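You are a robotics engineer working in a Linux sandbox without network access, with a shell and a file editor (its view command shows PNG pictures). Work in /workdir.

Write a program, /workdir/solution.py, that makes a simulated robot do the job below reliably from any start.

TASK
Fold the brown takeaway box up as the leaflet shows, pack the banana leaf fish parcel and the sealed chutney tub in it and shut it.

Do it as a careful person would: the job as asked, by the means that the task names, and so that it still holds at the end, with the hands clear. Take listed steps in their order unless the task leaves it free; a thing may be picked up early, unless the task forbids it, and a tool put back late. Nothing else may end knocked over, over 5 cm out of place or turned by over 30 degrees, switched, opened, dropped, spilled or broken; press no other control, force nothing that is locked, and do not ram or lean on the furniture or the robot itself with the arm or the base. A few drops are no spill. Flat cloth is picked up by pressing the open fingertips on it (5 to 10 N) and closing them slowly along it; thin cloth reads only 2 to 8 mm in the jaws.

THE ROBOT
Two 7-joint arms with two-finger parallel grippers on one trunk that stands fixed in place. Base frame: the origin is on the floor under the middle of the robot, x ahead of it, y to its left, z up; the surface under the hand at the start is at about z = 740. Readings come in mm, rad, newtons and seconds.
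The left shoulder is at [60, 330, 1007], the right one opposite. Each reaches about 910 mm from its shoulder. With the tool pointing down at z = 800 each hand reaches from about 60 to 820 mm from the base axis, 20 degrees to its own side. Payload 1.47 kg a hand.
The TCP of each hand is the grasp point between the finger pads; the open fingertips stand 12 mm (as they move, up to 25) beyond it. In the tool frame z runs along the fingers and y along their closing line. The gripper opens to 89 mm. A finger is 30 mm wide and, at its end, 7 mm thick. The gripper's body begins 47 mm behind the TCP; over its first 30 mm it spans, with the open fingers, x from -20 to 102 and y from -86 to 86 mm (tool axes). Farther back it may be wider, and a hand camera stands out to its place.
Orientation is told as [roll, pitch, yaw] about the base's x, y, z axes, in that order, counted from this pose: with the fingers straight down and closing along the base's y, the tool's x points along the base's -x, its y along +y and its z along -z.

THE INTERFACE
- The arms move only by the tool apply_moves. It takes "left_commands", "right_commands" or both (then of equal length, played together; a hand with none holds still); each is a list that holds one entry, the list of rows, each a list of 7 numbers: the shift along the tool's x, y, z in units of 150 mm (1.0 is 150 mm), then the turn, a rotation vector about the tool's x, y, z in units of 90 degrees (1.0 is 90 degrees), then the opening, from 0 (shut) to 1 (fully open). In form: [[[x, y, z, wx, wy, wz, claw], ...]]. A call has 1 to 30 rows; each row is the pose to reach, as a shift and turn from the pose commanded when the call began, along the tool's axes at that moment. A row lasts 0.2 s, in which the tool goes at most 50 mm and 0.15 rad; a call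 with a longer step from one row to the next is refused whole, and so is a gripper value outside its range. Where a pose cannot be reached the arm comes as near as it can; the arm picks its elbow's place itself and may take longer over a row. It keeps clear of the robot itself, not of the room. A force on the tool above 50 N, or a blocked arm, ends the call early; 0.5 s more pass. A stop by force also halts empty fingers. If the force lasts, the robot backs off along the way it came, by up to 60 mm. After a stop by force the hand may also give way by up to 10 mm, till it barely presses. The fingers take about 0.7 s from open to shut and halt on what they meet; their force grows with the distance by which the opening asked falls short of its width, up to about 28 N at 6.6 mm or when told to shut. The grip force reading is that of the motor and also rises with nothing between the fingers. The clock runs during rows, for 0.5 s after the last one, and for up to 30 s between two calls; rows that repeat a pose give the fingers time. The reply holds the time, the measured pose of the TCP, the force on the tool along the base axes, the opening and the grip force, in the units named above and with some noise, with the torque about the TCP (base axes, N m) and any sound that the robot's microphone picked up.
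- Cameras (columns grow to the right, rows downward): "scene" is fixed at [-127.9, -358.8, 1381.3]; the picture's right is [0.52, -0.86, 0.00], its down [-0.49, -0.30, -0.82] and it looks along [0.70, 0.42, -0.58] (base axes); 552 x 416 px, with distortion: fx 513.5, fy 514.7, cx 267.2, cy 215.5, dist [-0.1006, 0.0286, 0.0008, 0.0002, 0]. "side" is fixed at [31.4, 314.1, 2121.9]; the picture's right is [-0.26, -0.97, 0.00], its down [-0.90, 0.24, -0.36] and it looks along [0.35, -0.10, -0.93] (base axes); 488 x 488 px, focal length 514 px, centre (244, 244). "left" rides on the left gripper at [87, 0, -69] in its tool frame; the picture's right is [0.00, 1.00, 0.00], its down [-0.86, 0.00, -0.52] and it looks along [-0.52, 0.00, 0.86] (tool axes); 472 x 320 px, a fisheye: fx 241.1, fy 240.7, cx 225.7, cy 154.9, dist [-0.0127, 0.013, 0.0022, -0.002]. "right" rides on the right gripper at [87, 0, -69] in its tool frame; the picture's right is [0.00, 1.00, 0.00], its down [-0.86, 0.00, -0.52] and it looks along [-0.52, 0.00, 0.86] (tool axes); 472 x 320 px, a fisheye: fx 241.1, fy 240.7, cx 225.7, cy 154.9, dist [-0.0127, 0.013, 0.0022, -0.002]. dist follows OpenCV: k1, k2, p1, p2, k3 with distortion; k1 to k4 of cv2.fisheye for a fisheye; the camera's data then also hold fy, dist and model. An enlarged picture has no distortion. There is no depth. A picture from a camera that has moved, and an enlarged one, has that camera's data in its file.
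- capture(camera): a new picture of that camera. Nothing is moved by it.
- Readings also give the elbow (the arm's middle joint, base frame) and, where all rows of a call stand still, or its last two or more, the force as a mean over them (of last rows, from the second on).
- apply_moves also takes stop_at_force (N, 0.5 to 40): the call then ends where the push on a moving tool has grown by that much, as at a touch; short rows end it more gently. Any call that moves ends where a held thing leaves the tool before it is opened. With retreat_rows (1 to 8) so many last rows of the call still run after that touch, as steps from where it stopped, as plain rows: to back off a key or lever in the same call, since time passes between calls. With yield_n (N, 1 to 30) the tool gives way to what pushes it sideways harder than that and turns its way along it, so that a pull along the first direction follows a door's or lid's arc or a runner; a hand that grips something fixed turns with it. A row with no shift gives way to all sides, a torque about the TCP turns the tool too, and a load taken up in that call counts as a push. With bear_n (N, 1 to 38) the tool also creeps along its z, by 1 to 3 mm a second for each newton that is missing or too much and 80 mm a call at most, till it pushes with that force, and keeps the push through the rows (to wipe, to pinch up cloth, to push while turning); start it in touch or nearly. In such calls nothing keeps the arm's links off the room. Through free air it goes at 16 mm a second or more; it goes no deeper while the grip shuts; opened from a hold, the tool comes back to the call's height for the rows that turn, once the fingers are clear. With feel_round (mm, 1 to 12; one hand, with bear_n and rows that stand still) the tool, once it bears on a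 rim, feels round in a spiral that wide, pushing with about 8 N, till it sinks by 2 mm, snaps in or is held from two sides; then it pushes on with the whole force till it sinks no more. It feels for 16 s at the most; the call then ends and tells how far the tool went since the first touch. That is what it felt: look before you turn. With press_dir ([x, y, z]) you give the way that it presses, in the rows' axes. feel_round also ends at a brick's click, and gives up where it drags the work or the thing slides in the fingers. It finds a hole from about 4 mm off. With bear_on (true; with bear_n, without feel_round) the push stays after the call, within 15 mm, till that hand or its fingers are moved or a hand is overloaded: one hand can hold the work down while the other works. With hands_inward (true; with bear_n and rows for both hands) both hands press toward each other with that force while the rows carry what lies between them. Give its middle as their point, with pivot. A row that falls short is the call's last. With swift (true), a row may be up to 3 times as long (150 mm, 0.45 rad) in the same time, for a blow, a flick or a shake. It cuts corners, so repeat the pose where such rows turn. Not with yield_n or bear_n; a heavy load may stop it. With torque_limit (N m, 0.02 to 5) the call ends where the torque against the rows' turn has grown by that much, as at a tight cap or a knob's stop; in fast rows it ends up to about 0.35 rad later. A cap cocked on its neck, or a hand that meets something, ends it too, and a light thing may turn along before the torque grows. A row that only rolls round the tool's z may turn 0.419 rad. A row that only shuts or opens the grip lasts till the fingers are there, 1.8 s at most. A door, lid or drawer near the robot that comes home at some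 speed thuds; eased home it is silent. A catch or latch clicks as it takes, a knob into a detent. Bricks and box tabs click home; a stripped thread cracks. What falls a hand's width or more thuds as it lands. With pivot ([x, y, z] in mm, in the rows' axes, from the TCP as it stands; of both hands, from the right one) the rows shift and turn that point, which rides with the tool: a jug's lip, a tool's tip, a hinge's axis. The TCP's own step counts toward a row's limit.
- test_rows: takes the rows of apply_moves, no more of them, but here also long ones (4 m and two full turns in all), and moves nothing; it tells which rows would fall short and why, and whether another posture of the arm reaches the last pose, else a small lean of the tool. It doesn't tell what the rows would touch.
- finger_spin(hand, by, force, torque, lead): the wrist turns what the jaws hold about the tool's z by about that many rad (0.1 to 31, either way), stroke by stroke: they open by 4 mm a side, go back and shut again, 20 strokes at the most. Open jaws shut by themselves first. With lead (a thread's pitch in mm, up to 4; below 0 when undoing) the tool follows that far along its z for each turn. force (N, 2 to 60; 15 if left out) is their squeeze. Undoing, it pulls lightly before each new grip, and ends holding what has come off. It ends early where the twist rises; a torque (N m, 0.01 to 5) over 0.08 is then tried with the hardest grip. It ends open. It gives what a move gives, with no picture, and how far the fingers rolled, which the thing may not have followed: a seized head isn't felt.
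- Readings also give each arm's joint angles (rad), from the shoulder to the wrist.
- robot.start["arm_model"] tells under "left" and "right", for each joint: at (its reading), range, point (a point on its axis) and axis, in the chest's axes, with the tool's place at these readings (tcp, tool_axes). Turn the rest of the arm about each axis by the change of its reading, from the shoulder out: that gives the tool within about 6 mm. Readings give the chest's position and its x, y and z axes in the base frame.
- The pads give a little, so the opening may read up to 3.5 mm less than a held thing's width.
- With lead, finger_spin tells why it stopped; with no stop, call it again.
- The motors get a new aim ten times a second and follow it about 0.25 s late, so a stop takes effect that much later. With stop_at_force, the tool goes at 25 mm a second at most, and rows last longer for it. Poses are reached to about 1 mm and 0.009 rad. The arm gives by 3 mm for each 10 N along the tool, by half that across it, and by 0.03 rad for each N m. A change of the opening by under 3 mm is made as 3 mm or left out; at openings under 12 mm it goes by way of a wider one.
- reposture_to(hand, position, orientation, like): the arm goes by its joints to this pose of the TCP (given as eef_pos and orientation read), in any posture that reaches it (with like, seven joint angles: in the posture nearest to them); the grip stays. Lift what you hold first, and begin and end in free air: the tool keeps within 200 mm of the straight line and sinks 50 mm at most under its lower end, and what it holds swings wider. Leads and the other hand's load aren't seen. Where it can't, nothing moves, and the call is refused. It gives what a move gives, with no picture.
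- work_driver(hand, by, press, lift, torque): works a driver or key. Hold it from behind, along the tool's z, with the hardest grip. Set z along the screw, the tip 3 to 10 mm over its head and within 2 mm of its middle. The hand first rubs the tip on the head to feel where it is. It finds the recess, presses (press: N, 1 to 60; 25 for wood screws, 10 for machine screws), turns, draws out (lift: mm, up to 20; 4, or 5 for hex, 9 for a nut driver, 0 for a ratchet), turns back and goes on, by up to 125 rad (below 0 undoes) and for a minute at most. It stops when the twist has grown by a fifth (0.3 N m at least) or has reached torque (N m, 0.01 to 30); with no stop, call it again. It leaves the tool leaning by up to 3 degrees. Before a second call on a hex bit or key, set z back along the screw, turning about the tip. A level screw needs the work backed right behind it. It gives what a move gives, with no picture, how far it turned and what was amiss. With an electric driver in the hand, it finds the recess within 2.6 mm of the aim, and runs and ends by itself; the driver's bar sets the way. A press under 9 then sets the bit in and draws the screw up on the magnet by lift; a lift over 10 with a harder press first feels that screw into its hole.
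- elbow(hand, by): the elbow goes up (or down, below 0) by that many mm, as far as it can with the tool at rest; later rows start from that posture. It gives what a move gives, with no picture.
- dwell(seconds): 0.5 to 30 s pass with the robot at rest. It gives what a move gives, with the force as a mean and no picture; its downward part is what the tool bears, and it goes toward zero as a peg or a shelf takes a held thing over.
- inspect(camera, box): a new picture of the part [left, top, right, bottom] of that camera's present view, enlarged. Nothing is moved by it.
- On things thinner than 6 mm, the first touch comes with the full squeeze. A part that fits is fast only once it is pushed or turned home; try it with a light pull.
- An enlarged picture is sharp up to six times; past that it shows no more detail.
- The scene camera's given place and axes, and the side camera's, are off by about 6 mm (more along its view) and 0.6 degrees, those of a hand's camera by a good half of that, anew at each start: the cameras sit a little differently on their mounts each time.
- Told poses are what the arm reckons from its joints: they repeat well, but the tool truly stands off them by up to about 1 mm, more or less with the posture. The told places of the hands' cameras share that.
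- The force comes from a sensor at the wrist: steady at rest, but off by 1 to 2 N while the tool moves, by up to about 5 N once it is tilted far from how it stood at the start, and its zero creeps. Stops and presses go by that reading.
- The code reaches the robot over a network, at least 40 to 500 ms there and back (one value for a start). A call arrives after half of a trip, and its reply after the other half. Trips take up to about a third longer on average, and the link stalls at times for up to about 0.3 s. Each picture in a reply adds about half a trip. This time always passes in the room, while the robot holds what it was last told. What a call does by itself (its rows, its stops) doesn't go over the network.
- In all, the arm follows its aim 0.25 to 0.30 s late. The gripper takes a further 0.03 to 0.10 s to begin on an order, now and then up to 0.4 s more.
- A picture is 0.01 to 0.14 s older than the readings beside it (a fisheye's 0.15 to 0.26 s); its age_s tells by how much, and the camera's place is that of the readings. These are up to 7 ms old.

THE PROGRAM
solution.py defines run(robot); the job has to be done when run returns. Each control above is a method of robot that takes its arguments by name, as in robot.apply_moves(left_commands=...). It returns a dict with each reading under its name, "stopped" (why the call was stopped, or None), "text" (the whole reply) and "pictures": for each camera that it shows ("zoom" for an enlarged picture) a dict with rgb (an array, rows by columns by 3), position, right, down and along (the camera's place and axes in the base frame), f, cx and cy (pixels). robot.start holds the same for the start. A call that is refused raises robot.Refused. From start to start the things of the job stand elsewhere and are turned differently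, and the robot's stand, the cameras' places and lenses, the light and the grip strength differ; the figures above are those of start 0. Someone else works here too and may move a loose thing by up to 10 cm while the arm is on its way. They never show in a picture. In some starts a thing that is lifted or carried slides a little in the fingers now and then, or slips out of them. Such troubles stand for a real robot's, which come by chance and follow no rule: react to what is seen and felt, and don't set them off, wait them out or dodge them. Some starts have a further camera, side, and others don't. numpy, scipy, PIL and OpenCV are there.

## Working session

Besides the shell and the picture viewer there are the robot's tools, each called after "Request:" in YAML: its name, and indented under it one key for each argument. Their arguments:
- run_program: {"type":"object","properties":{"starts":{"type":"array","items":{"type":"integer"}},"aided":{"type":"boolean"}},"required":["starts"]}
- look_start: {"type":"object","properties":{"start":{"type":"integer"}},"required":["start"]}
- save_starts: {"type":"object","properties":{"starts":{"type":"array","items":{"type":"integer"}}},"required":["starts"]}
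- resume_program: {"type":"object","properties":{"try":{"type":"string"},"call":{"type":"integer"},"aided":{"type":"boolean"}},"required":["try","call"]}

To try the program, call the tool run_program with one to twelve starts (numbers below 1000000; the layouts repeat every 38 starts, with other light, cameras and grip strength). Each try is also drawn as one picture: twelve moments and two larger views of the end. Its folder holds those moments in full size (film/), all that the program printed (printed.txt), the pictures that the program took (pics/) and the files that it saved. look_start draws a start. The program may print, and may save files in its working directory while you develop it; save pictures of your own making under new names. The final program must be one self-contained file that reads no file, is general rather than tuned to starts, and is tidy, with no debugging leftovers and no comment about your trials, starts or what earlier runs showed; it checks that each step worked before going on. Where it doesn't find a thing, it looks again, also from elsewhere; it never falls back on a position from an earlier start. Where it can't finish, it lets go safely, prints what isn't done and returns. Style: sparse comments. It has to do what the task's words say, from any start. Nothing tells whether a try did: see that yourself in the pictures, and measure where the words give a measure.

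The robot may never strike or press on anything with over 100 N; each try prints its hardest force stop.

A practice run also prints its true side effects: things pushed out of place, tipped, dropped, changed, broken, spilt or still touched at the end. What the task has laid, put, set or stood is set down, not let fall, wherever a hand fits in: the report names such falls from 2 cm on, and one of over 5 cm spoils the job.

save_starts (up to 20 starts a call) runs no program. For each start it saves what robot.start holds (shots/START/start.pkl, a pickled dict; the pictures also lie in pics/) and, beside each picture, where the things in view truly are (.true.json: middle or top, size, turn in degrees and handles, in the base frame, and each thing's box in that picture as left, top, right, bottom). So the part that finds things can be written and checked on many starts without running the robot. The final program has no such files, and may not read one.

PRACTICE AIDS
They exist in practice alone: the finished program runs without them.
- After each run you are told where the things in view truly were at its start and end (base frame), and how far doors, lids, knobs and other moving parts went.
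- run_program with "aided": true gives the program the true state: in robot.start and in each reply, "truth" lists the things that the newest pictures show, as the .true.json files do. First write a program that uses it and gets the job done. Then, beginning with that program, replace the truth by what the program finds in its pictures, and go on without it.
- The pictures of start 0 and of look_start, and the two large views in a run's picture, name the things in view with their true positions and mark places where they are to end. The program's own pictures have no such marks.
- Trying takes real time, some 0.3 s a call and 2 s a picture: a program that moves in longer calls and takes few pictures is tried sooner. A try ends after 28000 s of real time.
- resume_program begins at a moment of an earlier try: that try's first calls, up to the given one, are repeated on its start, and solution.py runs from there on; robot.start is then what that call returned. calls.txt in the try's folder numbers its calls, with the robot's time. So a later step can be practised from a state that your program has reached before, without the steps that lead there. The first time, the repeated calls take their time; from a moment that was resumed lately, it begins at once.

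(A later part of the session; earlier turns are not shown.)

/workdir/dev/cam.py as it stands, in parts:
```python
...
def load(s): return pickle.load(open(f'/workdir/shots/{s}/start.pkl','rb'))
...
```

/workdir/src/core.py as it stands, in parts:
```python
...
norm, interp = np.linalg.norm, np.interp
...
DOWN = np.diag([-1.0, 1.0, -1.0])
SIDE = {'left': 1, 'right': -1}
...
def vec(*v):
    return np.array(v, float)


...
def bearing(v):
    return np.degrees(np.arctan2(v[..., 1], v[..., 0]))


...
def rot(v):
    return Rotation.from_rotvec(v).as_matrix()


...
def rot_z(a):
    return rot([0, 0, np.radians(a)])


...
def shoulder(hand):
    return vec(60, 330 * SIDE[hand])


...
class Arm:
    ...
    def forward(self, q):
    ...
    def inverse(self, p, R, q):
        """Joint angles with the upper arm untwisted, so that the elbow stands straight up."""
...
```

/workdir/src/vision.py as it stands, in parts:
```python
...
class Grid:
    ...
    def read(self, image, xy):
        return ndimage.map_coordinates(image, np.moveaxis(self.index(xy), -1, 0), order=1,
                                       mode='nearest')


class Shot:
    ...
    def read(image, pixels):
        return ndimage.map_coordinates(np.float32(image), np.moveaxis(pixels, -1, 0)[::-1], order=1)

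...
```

```bash
cd /workdir; cut -c1-330 runs/054_start0/log.txt | sed 's/<[a-z_]*:[0-9]*//; s/  */ /g; s/\[ /[/g'
```

```text
== first side t=0
 1 straighten:695 
 8 straighten:695 
 23 survey:715 J3 -0.67 0.01
 26 survey:715 J3 -0.64 0.01
 30 survey:715 J3 -0.38 0.00
 37 survey:715 J3 -0.80 0.00
 42 survey:715 J3 -0.74 0.00
 fit #4 [445. 86.9 -76.3] sup 170 moved [1. 0.9 -0.3] err [0. -1.1 -0.2] [2.3 -1.1 -4.5 -0.6 -0.3 0.4]
 48 fold_panel:825 L[-61.4 -1. 70.1] F[0.2 -0.1 0.2] w0.0 g22 R[169.6 1.2 70.2] F[-0.1 0.8 -0.2] w0.0 g23 J3 -0.83 0.62
 50 hold:744 L[-61.4 -1. 3.1] F[-0.2 -0.7 2.6] w0.0 g22 
 52 hold:749 L[-61.4 -1. 2.6] F[-7. -3.3 38.8] w0.0 g22 
 55 touch_down:736 L[-61.4 -1. 2.6] F[-6.7 -3.2 38.7] w0.0 g22 R[170.5 0.8 -0.1] F[0.3 -0.9 2.6] w0.0 g22 
 58 bend:811 L[-61.4 -0.9 2.6] F[-5.9 -2.9 38. ] w0.0 g22 R[162.9 -0.1 0.1] F[20.6 -2. 5. ] w0.0 g22 
 64 bend:816 L[-61.8 -0.9 2.6] F[-7.6 -1.6 38.3] w0.0 g22 R[77.1 0. 29.3] F[7.4 -2.4 9.2] w0.0 g22 
 73 wait L[-61.7 -0.9 2.6] F[-7.5 -1.7 38.5] w0.0 g22 R[76. 0.3 28. ] F[5.4 -0.7 6. ] w0.0 g22
 75 bend:819 L[-61.6 -0.8 2.6] F[-7.8 -1.8 38.6] w0.0 g23 R[126.2 0.3 43.6] F[-0. 0.8 0. ] w0.0 g22 
 77 bend:820 L[-61.6 -0.8 2.6] F[-7.5 -1.9 38.7] w0.0 g21 R[126.4 0.9 103.5] F[0.5 0.3 -0.1] w0.0 g23 
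 79 unhold:756 L[-61.6 -1.8 10.5] F[0.2 -0.1 -0.1] w0.0 g22 
== second side t=79
 84 straighten:697 L[-343.2 -85.9 299.7] F[0.3 -0.2 -0.3] w0.0 g22 R[453. -279.4 298.9] F[0.2 0.8 -0.3] w0.0 g22 J3 -0.58 -0.01
 91 look:729 J3 0.67 -0.01
 fit #5 [446.1 87.5 -76.1] sup 41 moved [1.1 0.5 0.2] err [1.1 -0.5 0. ] RBE=-11 RFE=-11 RS=86 
 carry [430. 80. -90.] ('right', 99, 0, 0) edge 298 outline 12 hand 43
 104 arrange:780 L[-343.7 -86.3 299.8] F[0.2 -0. 0. ] w0.0 g23 R[98.5 0.6 75.5] F[0.5 0.7 0.3] w40.0 g0 J3 0.04 -0.14
 105 pinch:759 R[98.9 0.4 20.4] F[-0.4 1. 0.2] w40.0 g0 
 107 pinch:760 R[98.4 1.4 20.8] F[-0.2 0.6 0.4] w2.8 g24 
 113 arrange:782 R[99.2 -39.8 19.8] F[0.4 0.4 0.2] w2.8 g25 
 116 unpinch:764 R[98.6 1.2 81.1] F[0.1 0.7 0.2] w33.9 g0 
 126 look:729 J3 0.78 -0.02
 fit #6 [429.2 80.5 -90.1] sup 35 moved [-0.8 0.5 -0.1] err [1.2 -0.5 -0.1] RBE=-11 RFE=-11 RS=86 
 132 fold_panel:825 L[-170.9 -0.2 70.7] F[0.1 -0.2 -0.1] w0.0 g23 R[61.5 0.4 70.6] F[-0.4 0.6 -0.5] w0.0 g23 J3 0.64 0.80
 135 hold:744 R[61.3 0.9 2.7] F[0.1 -0.4 1.9] w0.0 g22 
 137 hold:749 R[61.1 0.9 2.2] F[6.7 -0.5 34.3] w0.0 g22 
 140 touch_down:736 L[-171. -0.2 -0. ] F[-0.6 -1. 4. ] w0.0 g22 R[61. 1. 2.2] F[6.2 -0.1 33.7] w0.0 g22 
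 142 bend:811 L[-164.2 -1.1 0.2] F[-19.4 -0.9 4.2] w0.0 g22 R[61. 1. 2.2] F[6.6 -0.4 34.1] w0.0 g22 
 149 bend:816 L[-79.1 -1.4 27.9] F[-8.3 -3.8 11.1] w0.0 g22 R[61.4 1.1 2.2] F[6.8 -0.3 33.9] w0.0 g22 
 158 wait L[-78.2 -1.1 26.3] F[-5.8 -2.2 7.2] w0.0 g22 R[61.3 1.2 2.2] F[6.7 -0.1 33.8] w0.0 g22
 160 bend:819 L[-127.9 -0.3 43.4] F[0.2 0. -0.4] w0.0 g23 R[61.3 1.1 2.2] F[7.1 -0.5 34.4] w0.0 g22 
 162 bend:820 L[-129.4 0.5 103.3] F[0.1 -0.1 -0.1] w0.0 g23 R[61.2 1.2 2.2] F[6.7 -0.4 34.4] w0.0 g22 
 163 unhold:756 R[60.4 1.6 10.9] F[-0.2 0.6 -0.2] w0.0 g23 
== left ears t=163
 169 straighten:697 L[-319.2 -149.9 299.7] F[0. 0. 0.] w0.0 g23 R[500.5 -147.8 299.1] F[0.2 0.4 -0.8] w0.0 g23 J3 0.09 -0.01
 175 look:729 J3 0.72 -0.01
 fit #7 [429.8 80.5 -90.2] sup 35 moved [0.6 -0. -0.1] err [1.8 -0.5 -0.2] LBE=-12 LFE=-12 LS=86 RBE=-11 RFE=-11 RS=86 
 180 ears:851 L[-141.5 -94.7 80.6] F[0.2 -0.2 0. ] w0.0 g20 R[61.1 0.8 71.2] F[-0.2 0.3 -0.1] w0.0 g23 J3 0.58 0.83
 183 hold:744 R[60.9 1.3 3.1] F[-0.6 0.7 0.6] w0.0 g22 
 185 hold:749 R[60.9 1.3 2.6] F[0. 0. 28.5] w0.0 g22 
 191 ears:855 L[-59.3 -53.8 14.8] F[0.7 -0.4 -0.1] w0.0 g19 R[60.9 1.3 2.6] F[-0. 0.1 28.6] w0.0 g22 
 200 wait L[-59.3 -54. 14.8] F[0.8 -0.2 0.2] w0.0 g20 R[60.9 1.3 2.6] F[0. -0.1 28.4] w0.0 g22
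 202 ears:860 L[-68.2 -106.9 80.2] F[0. 0. -0.2] w0.0 g20 R[60.9 1.3 2.6] F[-0.3 0.1 28. ] w0.0 g22 
 210 ears:855 L[-59.5 55.3 15. ] F[0.8 0. 0.3] w0.0 g20 R[60.9 1.3 2.6] F[0.4 -0.1 28.7] w0.0 g22 
 219 wait L[-59.5 55.3 15. ] F[0.6 0.1 0. ] w0.0 g19 R[60.8 1.3 2.6] F[0.3 -0.1 28.8] w0.0 g22
 222 ears:860 L[-68.1 107.7 81.2] F[0.2 -0.2 0. ] w0.0 g19 R[60.8 1.3 2.6] F[0.2 0. 28.6] w0.0 g22 
 FAILED an ear slipped off the finger
 224 back_off:1019 L[-68.2 107.5 150.8] F[0.2 -0.1 -0.1] w0.0 g20 R[60.8 1.3 2.6] F[0.2 -0.1 28.3] w0.0 g22 
 226 unhold:756 R[60.6 1.3 11.1] F[-0.1 0.6 -0.4] w0.0 g23 
 228 back_off:1019 R[61. 1.3 81. ] F[-0.2 0.1 -0.4] w0.0 g22 
 233 straighten:697 L[-319. -151. 300.3] F[0.3 0.1 0.1] w0.0 g19 R[500.6 -148.3 298.9] F[-0.4 1. -0.5] w0.0 g22 J3 0.10 0.01
 239 look:729 J3 0.72 0.01
 fit #8 [429.7 80.2 -90.1] sup 35 moved [-0. -0.3 0.1] err [1.7 -0.8 -0.1] LBE=85 LFE=87 LS=85 RBE=-11 RFE=-11 RS=86 
 244 ears:851 L[-142.6 -94.3 79.5] F[0.2 0.3 0. ] w0.0 g20 R[60.6 0.6 71. ] F[-0. 0.7 -0.4] w0.0 g23 J3 0.60 0.87
 247 hold:744 R[61.2 0.8 2.9] F[0.3 -0.3 2.2] w0.0 g22 
 249 hold:749 R[61.3 0.7 2.6] F[-1.2 0.5 26.8] w0.0 g22 
 254 ears:855 L[-60.8 -53.7 13.2] F[0.6 -0.1 0. ] w0.0 g20 R[61.3 0.8 2.5] F[-0.3 -0.3 29.1] w0.0 g22 
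 263 wait L[-60.9 -54. 13.1] F[0.8 -0.3 0. ] w0.0 g20 R[61.2 0.8 2.5] F[-0.2 -0.3 29.1] w0.0 g22
 266 ears:860 L[-69. -106.3 78.9] F[0.1 0.1 -0.1] w0.0 g20 R[61.2 0.7 2.5] F[-0.3 -0.1 29. ] w0.0 g22 
 274 ears:855 L[-60.9 56.1 13.6] F[0.8 0.1 0.3] w0.0 g21 R[61.2 0.8 2.5] F[-0.2 -0.4 29.1] w0.0 g22 
 283 wait L[-61. 56.1 13.6] F[0.6 0.2 0.4] w0.0 g20 R[61.2 0.8 2.5] F[-0.2 -0.2 29.1] w0.0 g22
 286 ears:860 L[-69.4 107.9 79.9] F[0.1 0.2 0. ] w0.0 g20 R[61.2 0.8 2.5] F[-0.4 -0.3 29.2] w0.0 g22 
 290 ears:864 L[-131.1 1.2 29.1] F[-0.1 0.1 -0.1] w0.0 g20 R[61.3 0.9 2.5] F[-0.2 -0. 28.6] w0.0 g22 
 292 unhold:756 R[61. 1.4 10.9] F[0.2 0.1 -0.3] w0.0 g23 
== right ears t=292
 297 straighten:697 L[-319.2 -150.5 299.2] F[0.3 0. 0. ] w0.0 g20 R[500.2 -148.5 299.3] F[-0.2 0.3 -0.4] w0.0 g23 J3 0.09 0.03
 302 look:729 J3 0.71 0.03
 fit #9 [429.1 80. -90.2] sup 35 moved [-0.6 -0.2 -0. ] err [1.1 -0. -0.2] LBE=85 LFE=88 LS=87 RBE=-11 RFE=-11 RS=86 
 307 ears:851 L[-61.5 -1.1 70.8] F[0.2 0.1 0. ] w0.0 g23 R[140.5 -94.6 80.9] F[-0. 0.5 -0.2] w0.0 g23 J3 0.74 1.36
 310 hold:744 L[-60.9 -0.2 3. ] F[0.9 1.1 2.5] w0.0 g22 
 312 hold:749 L[-61. -0.3 2.5] F[-1.6 -1.6 31. ] w0.0 g22 
 317 ears:855 L[-61. -0.3 2.5] F[-1.5 -1.5 30.9] w0.0 g22 R[59.1 -53.8 14.5] F[-0.8 0.4 0.2] w0.0 g23 
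 326 wait L[-60.9 -0.2 2.5] F[-1.4 -1.5 30.9] w0.0 g22 R[59.1 -54.2 14.8] F[-0.7 0.4 0.1] w0.0 g23
 328 ears:860 L[-60.9 -0.2 2.5] F[-1.2 -1.5 30.7] w0.0 g21 R[67.5 -106.7 80.5] F[-0.5 0.6 -0.5] w0.0 g22 
 337 ears:855 L[-60.8 -0.2 2.5] F[-1.2 -1.5 30.9] w0.0 g23 R[59. 55.2 15.3] F[-0.4 1. 0.5] w0.0 g22 
 346 wait L[-60.8 -0.2 2.5] F[-1.2 -1.5 30.8] w0.0 g22 R[59. 55.4 15.3] F[-0.2 1.1 0.5] w0.0 g22
 349 ears:860 L[-60.8 -0.1 2.5] F[-1.2 -1.4 30.9] w0.0 g22 R[67.6 108.5 80.3] F[-0. 0.1 0.1] w0.0 g23 
 354 ears:864 L[-60.8 -0.1 2.5] F[-1.1 -1.2 30.5] w0.0 g22 R[127.9 0.6 30.2] F[0.2 0.7 0. ] w0.0 g23 
 355 unhold:756 L[-60.2 -1.3 10.2] F[0.4 0.2 -0.1] w0.0 g23 
== front wall t=355
 360 straighten:697 L[-319.9 -150.2 299.4] F[0.4 0.1 0.1] w0.0 g22 R[499.5 -146.6 298.3] F[-0.2 0.1 -0.1] w0.0 g22 J3 0.04 0.13
 367 look:729 J3 0.73 0.13
 fit #10 [428.9 79.6 -90.1] sup 35 moved [-0.3 -0.3 0.1] err [0.9 -0.4 -0.1] LBE=85 LFE=88 LS=87 RBE=85 RFE=86 RS=86 
 carry [550. 80. -90.] ('left', -99, 0, 0) edge 298 outline 33 hand 21
 378 arrange:780 L[-98.9 0.5 75.2] F[0.3 0.3 0.3] w40.0 g0 R[499.1 -147.3 299.7] F[0.1 0.3 0.5] w0.0 g23 J3 0.51 0.13
 380 pinch:759 L[-98.7 0.9 20.3] F[0.3 0.1 0.3] w40.0 g0 
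 382 pinch:760 L[-98.6 0.7 19.7] F[0.4 0.2 0.1] w2.8 g25 
 388 arrange:782 L[-99.3 122.2 20.3] F[0.3 -0.1 -0.1] w2.8 g25 
 390 unpinch:764 L[-98.9 1.2 80.5] F[0.3 0.2 0. ] w33.9 g0 
 400 straighten:697 L[-320.2 -269.6 299.3] F[0.4 0.1 0.1] w0.0 g23 R[499.2 -269.3 299.7] F[0. 0.5 -0.3] w0.0 g22 J3 0.44 0.13
 407 look:729 J3 0.43 0.13
 fit #11 [550.5 79. -89.9] sup 53 moved [0.5 -1. 0.1] err [1.5 -0. 0.1] LBE=85 LFE=88 LS=87 RBE=85 RFE=86 RS=86 
 418 front_wall:941 L[-33.4 48.7 79. ] F[0.5 0.4 0.3] w0.0 g23 R[14.4 -215.1 80.3] F[0.1 0.7 -0.5] w0.0 g23 J3 0.44 0.21
 420 hold:744 L[-33.8 49.1 3.7] F[-0.3 -0.9 3.9] w0.0 g24 
 423 hold:749 L[-34. 48.9 2.7] F[-0.3 -1.2 26.6] w0.0 g23 
 425 touch_down:736 L[-34. 49. 2.7] F[-0.2 -1. 26.7] w0.0 g23 R[13.7 -215.3 0.1] F[0.9 0.1 2.5] w0.0 g23 
 427 roll_front:871 L[-34.1 49.4 2.7] F[0.1 0.2 25.8] w0.0 g23 R[13.5 -207.1 -0.1] F[3.2 -14.4 6.6] w0.0 g22 
 431 roll_front:887 L[-34.1 50.7 3. ] F[1.3 2.7 24.6] w0.0 g23 R[14.5 -192.5 49.3] F[1.1 -4.6 0.8] w0.0 g22 
 436 wait L[-34.2 50.7 3. ] F[1.1 2.7 24.6] w0.0 g23 R[14.4 -192.4 49.4] F[1.1 -4.6 1. ] w0.0 g22
 438 roll_front:890 L[-34.2 50.8 3. ] F[1. 2.4 25.2] w0.0 g23 R[13.7 -215. 3.9] F[0.1 0.7 -0.2] w0.0 g23 
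 443 roll_front:892 L[-34.2 50.8 3. ] F[1.1 2.8 24.8] w0.0 g23 R[13.2 -135.5 76.8] F[-0. -3.3 1.9] w0.0 g22 
 446 roll_front:897 L[-34.2 50.8 3. ] F[0.9 2.7 25.1] w0.0 g22 R[14.6 -73.8 86.8] F[-0. -1.8 -0.1] w0.0 g22 
 448 roll_front:897 L[-34.3 50.8 3. ] F[0.9 2.6 25.2] w0.0 g22 R[14. -58. 67.2] F[0.3 -2.2 2.7] w0.0 g22 
 449 roll_front:897 L[-34.3 50.8 3. ] F[1. 2.9 24.6] w0.0 g23 R[12.6 -42.2 49.2] F[-0.8 -1.1 5.8] w0.0 g22 
 451 roll_front:897 L[-34.3 50.8 3. ] F[1. 2.8 24.7] w0.0 g22 R[12.7 -36.6 32.6] F[-0.8 1.4 6.1] w0.0 g22 
 453 roll_front:897 L[-34.3 50.8 3. ] F[1. 2.7 24.8] w0.0 g23 R[13.5 -45.9 20.4] F[-0.2 3.4 4.1] w0.0 g22 
 460 wait L[-34.3 50.6 3. ] F[0.8 2.1 25.1] w0.0 g23 R[13.5 -46.7 19.8] F[-0.1 2.9 3.4] w0.0 g22
 462 roll_front:901 L[-34.3 50.6 3. ] F[0.9 2.3 24.8] w0.0 g22 R[14.9 -95. 125.8] F[0.4 0.4 -0.9] w0.0 g23 
 463 clamp_front:917 L[-34.4 50.6 3. ] F[0.5 1.8 25.4] w0.0 g23 R[39.1 -199.2 130.4] F[-0.2 0.5 -0.6] w0.0 g23 
 473 clamp_front:918 L[-34.3 50.5 3. ] F[0.7 1.8 25.3] w0.0 g22 R[19. -92.7 116.2] F[0. 0.2 -0.6] w86.0 g0 J3 0.39 -0.35
 474 clamp_front:919 L[-34.3 50.5 3. ] F[0.8 1.9 25.3] w0.0 g23 R[19.8 -92.7 45.7] F[-0.1 0.6 -0.7] w86.0 g0 
 478 clamp_front:920 L[-35.8 52.7 2.7] F[0.4 5.8 23.5] w0.0 g23 R[19.2 -67. 52.4] F[-1. -1.3 -0.7] w48.7 g1 
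 480 squeeze:913 L[-35.8 52.7 2.7] F[0.4 5.5 23.7] w0.0 g23 R[18.9 -65.7 33.6] F[0.1 0.5 2.3] w45.6 g0 
 482 squeeze:913 L[-35.7 52.6 2.6] F[0.1 5. 24. ] w0.0 g23 R[19.2 -69.2 16.4] F[0.3 1.5 2.3] w35.3 g1 
 483 squeeze:913 L[-35.7 52.4 2.6] F[0.1 5.1 23.5] w0.0 g22 R[18.7 -72.9 10.8] F[0.4 1. 2.9] w26.3 g2 
 485 squeeze:913 L[-35.8 52.2 2.6] F[0.1 5. 23.7] w0.0 g23 R[18.4 -74.6 11.1] F[1.6 -2. 5.7] w19.9 g21 
 488 squeeze:913 L[-35.8 52.1 2.6] F[0. 4.6 24.1] w0.0 g22 R[18.7 -80. 11.4] F[-0.7 -0.1 3.6] w9.5 g26 
 490 squeeze:913 L[-34.5 50.2 2.7] F[0.3 1.1 25.7] w0.0 g22 R[18.9 -81.2 11.1] F[-3.1 7.6 1.3] w11.5 g28 
 492 squeeze:913 L[-34.4 50. 2.7] F[0.1 0.3 26.1] w0.0 g23 R[18.9 -79.9 11. ] F[-2.1 8.2 -1. ] w14.3 g28 
 494 squeeze:913 L[-34.4 49.9 2.7] F[0.4 0.9 25.6] w0.0 g22 R[18.7 -80.3 11.1] F[-2.1 5.3 0.9] w14.3 g28 
 496 squeeze:913 L[-34.3 49.9 2.7] F[0.4 0.6 25.6] w0.0 g22 R[18.8 -81.9 10.5] F[-2.1 1.7 -0.8] w11.5 g28 
 !! ['heard: click, click']
 499 squeeze:913 L[-34.3 49.9 2.7] F[0.4 0.9 25.5] w0.0 g23 R[18.9 -82.7 10.3] F[-0.8 -2.2 0. ] w9.5 g26 
 501 squeeze:913 L[-34.3 49.9 2.7] F[0.4 0.9 25.4] w0.0 g23 R[18.9 -82.7 10.3] F[0.9 -2.7 2. ] w9.5 g26 
 504 clamp_front:928 L[-34.3 49.9 2.7] F[0.5 0.8 25.6] w0.0 g23 R[19.5 -82.3 90.6] F[0.1 0.9 -0.5] w88.5 g0 
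 505 seat_front:935 L[-34.3 49.9 2.7] F[0.4 0.7 25.7] w0.0 g22 R[18.4 -79.2 58.4] F[-0.2 0.3 0.2] w0.0 g22 
 509 seat_front:936 L[-34.4 49.9 2.7] F[0.5 1.4 25. ] w0.0 g23 R[18.9 -77.4 52.7] F[6.4 -3.6 17.2] w0.0 g22 
 510 seat_front:937 L[-34.4 49.9 2.7] F[0.2 0.8 25.7] w0.0 g23 R[19. -79.5 69.8] F[0. 0.6 -0.2] w0.0 g22 
 512 unhold:756 L[-34.1 48.3 9.6] F[0.2 0.4 -0.2] w0.0 g22 
== flap t=512
 !! ['left hand out of reach, approached as far as the arm can: row 7 (row 7: the arm is stretched; short by 9.0 mm and 0.0 rad)'] [0.243, 0.883, 0.363, 0.466, -0.169, 2.054, 2.019] [0.862, 0.316, -0.131, 1.36, 0.04, 1.464, 2.302]
 515 straighten:697 L[-33.9 48.1 290.6] F[0.6 0.4 0.3] w0.0 g23 R[19.4 -79.5 300.8] F[0.3 0.3 -0.6] w0.0 g22 J3 0.36 -0.13
 FAILED an arm could not follow its path
```

```bash
cd /workdir/src; cat > /tmp/k.py <<'E'
exec(open('/workdir/src/tv.py').read())
S=load(0)
def el(h,p,yaw,j3):
    A=Arm(S['arm_model'][h],np.array(S['chest position'])); R=rot_z(yaw)@DOWN
    q=vec(-SIDE[h]*np.radians(bearing(p[:2]-shoulder(h))),.2,0,2,0,.8,0)
    for j in np.linspace(0,j3,8): q[2]=j; q=A.inverse(p,R,q)
    _,_,J=A.forward(q)
    R_,t=np.eye(3),np.zeros(3); P=[]
    for point,axis,a in zip(A.points,A.axes,q-A.q0):
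        P.append(R_@point+t); Q=rot(R_@axis*a); R_,t=Q@R_,Q@(t-P[-1])+P[-1]
    d=p[:2]-shoulder(h); d/=norm(d); n=vec(-d[1],d[0])*SIDE[h]
    print(h,p,j3,q,'elbow',P[3].round(0),'outward %.0f'%((P[3][:2]-shoulder(h))@n))
for j in (0,.74,-.83): el('left',vec(430,141,770),-90,j)
for j in (0,.8,1.36): el('right',vec(335,-60,830),90,j); el('right',vec(430,20,770),90,j)
E
python3 /tmp/k.py
```

```text
left [430. 141. 770.] 0 [0.47 0.2  0.   2.45 0.   0.49 2.04] elbow [ 159.  280. 1283.] outward 0
left [430. 141. 770.] 0.74 [-0.3   0.28  0.74  2.44 -0.39  0.52  2.33] elbow [ 184.  332. 1277.] outward 58
left [430. 141. 770.] -0.83 [ 1.34  0.31 -0.83  2.43  0.46  0.54  1.71] elbow [ 126.  218. 1275.] outward -70
right [335. -60. 830.] 0 [ 0.78 -0.04  0.    2.53 -0.    0.65  2.35] elbow [  89. -302. 1302.] outward -0
right [430.  20. 770.] 0 [ 0.76  0.44  0.    2.09 -0.    0.62  2.33] elbow [ 184. -212. 1250.] outward -0
right [335. -60. 830.] 0.8 [-0.02 -0.06  0.8   2.53  0.07  0.65  2.29] elbow [  79. -293. 1302.] outward -13
right [430.  20. 770.] 0.8 [-0.01  0.61  0.8   2.05 -0.65  0.75  2.77] elbow [ 259. -294. 1226.] outward 110
right [335. -60. 830.] 1.36 [-0.57 -0.19  1.36  2.52  0.29  0.68  2.13] elbow [  51. -263. 1297.] outward -54
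right [430.  20. 770.] 1.36 [-0.37  1.18  1.36  1.98 -1.28  1.23  3.09] elbow [ 335. -382. 1109.] outward 227
```

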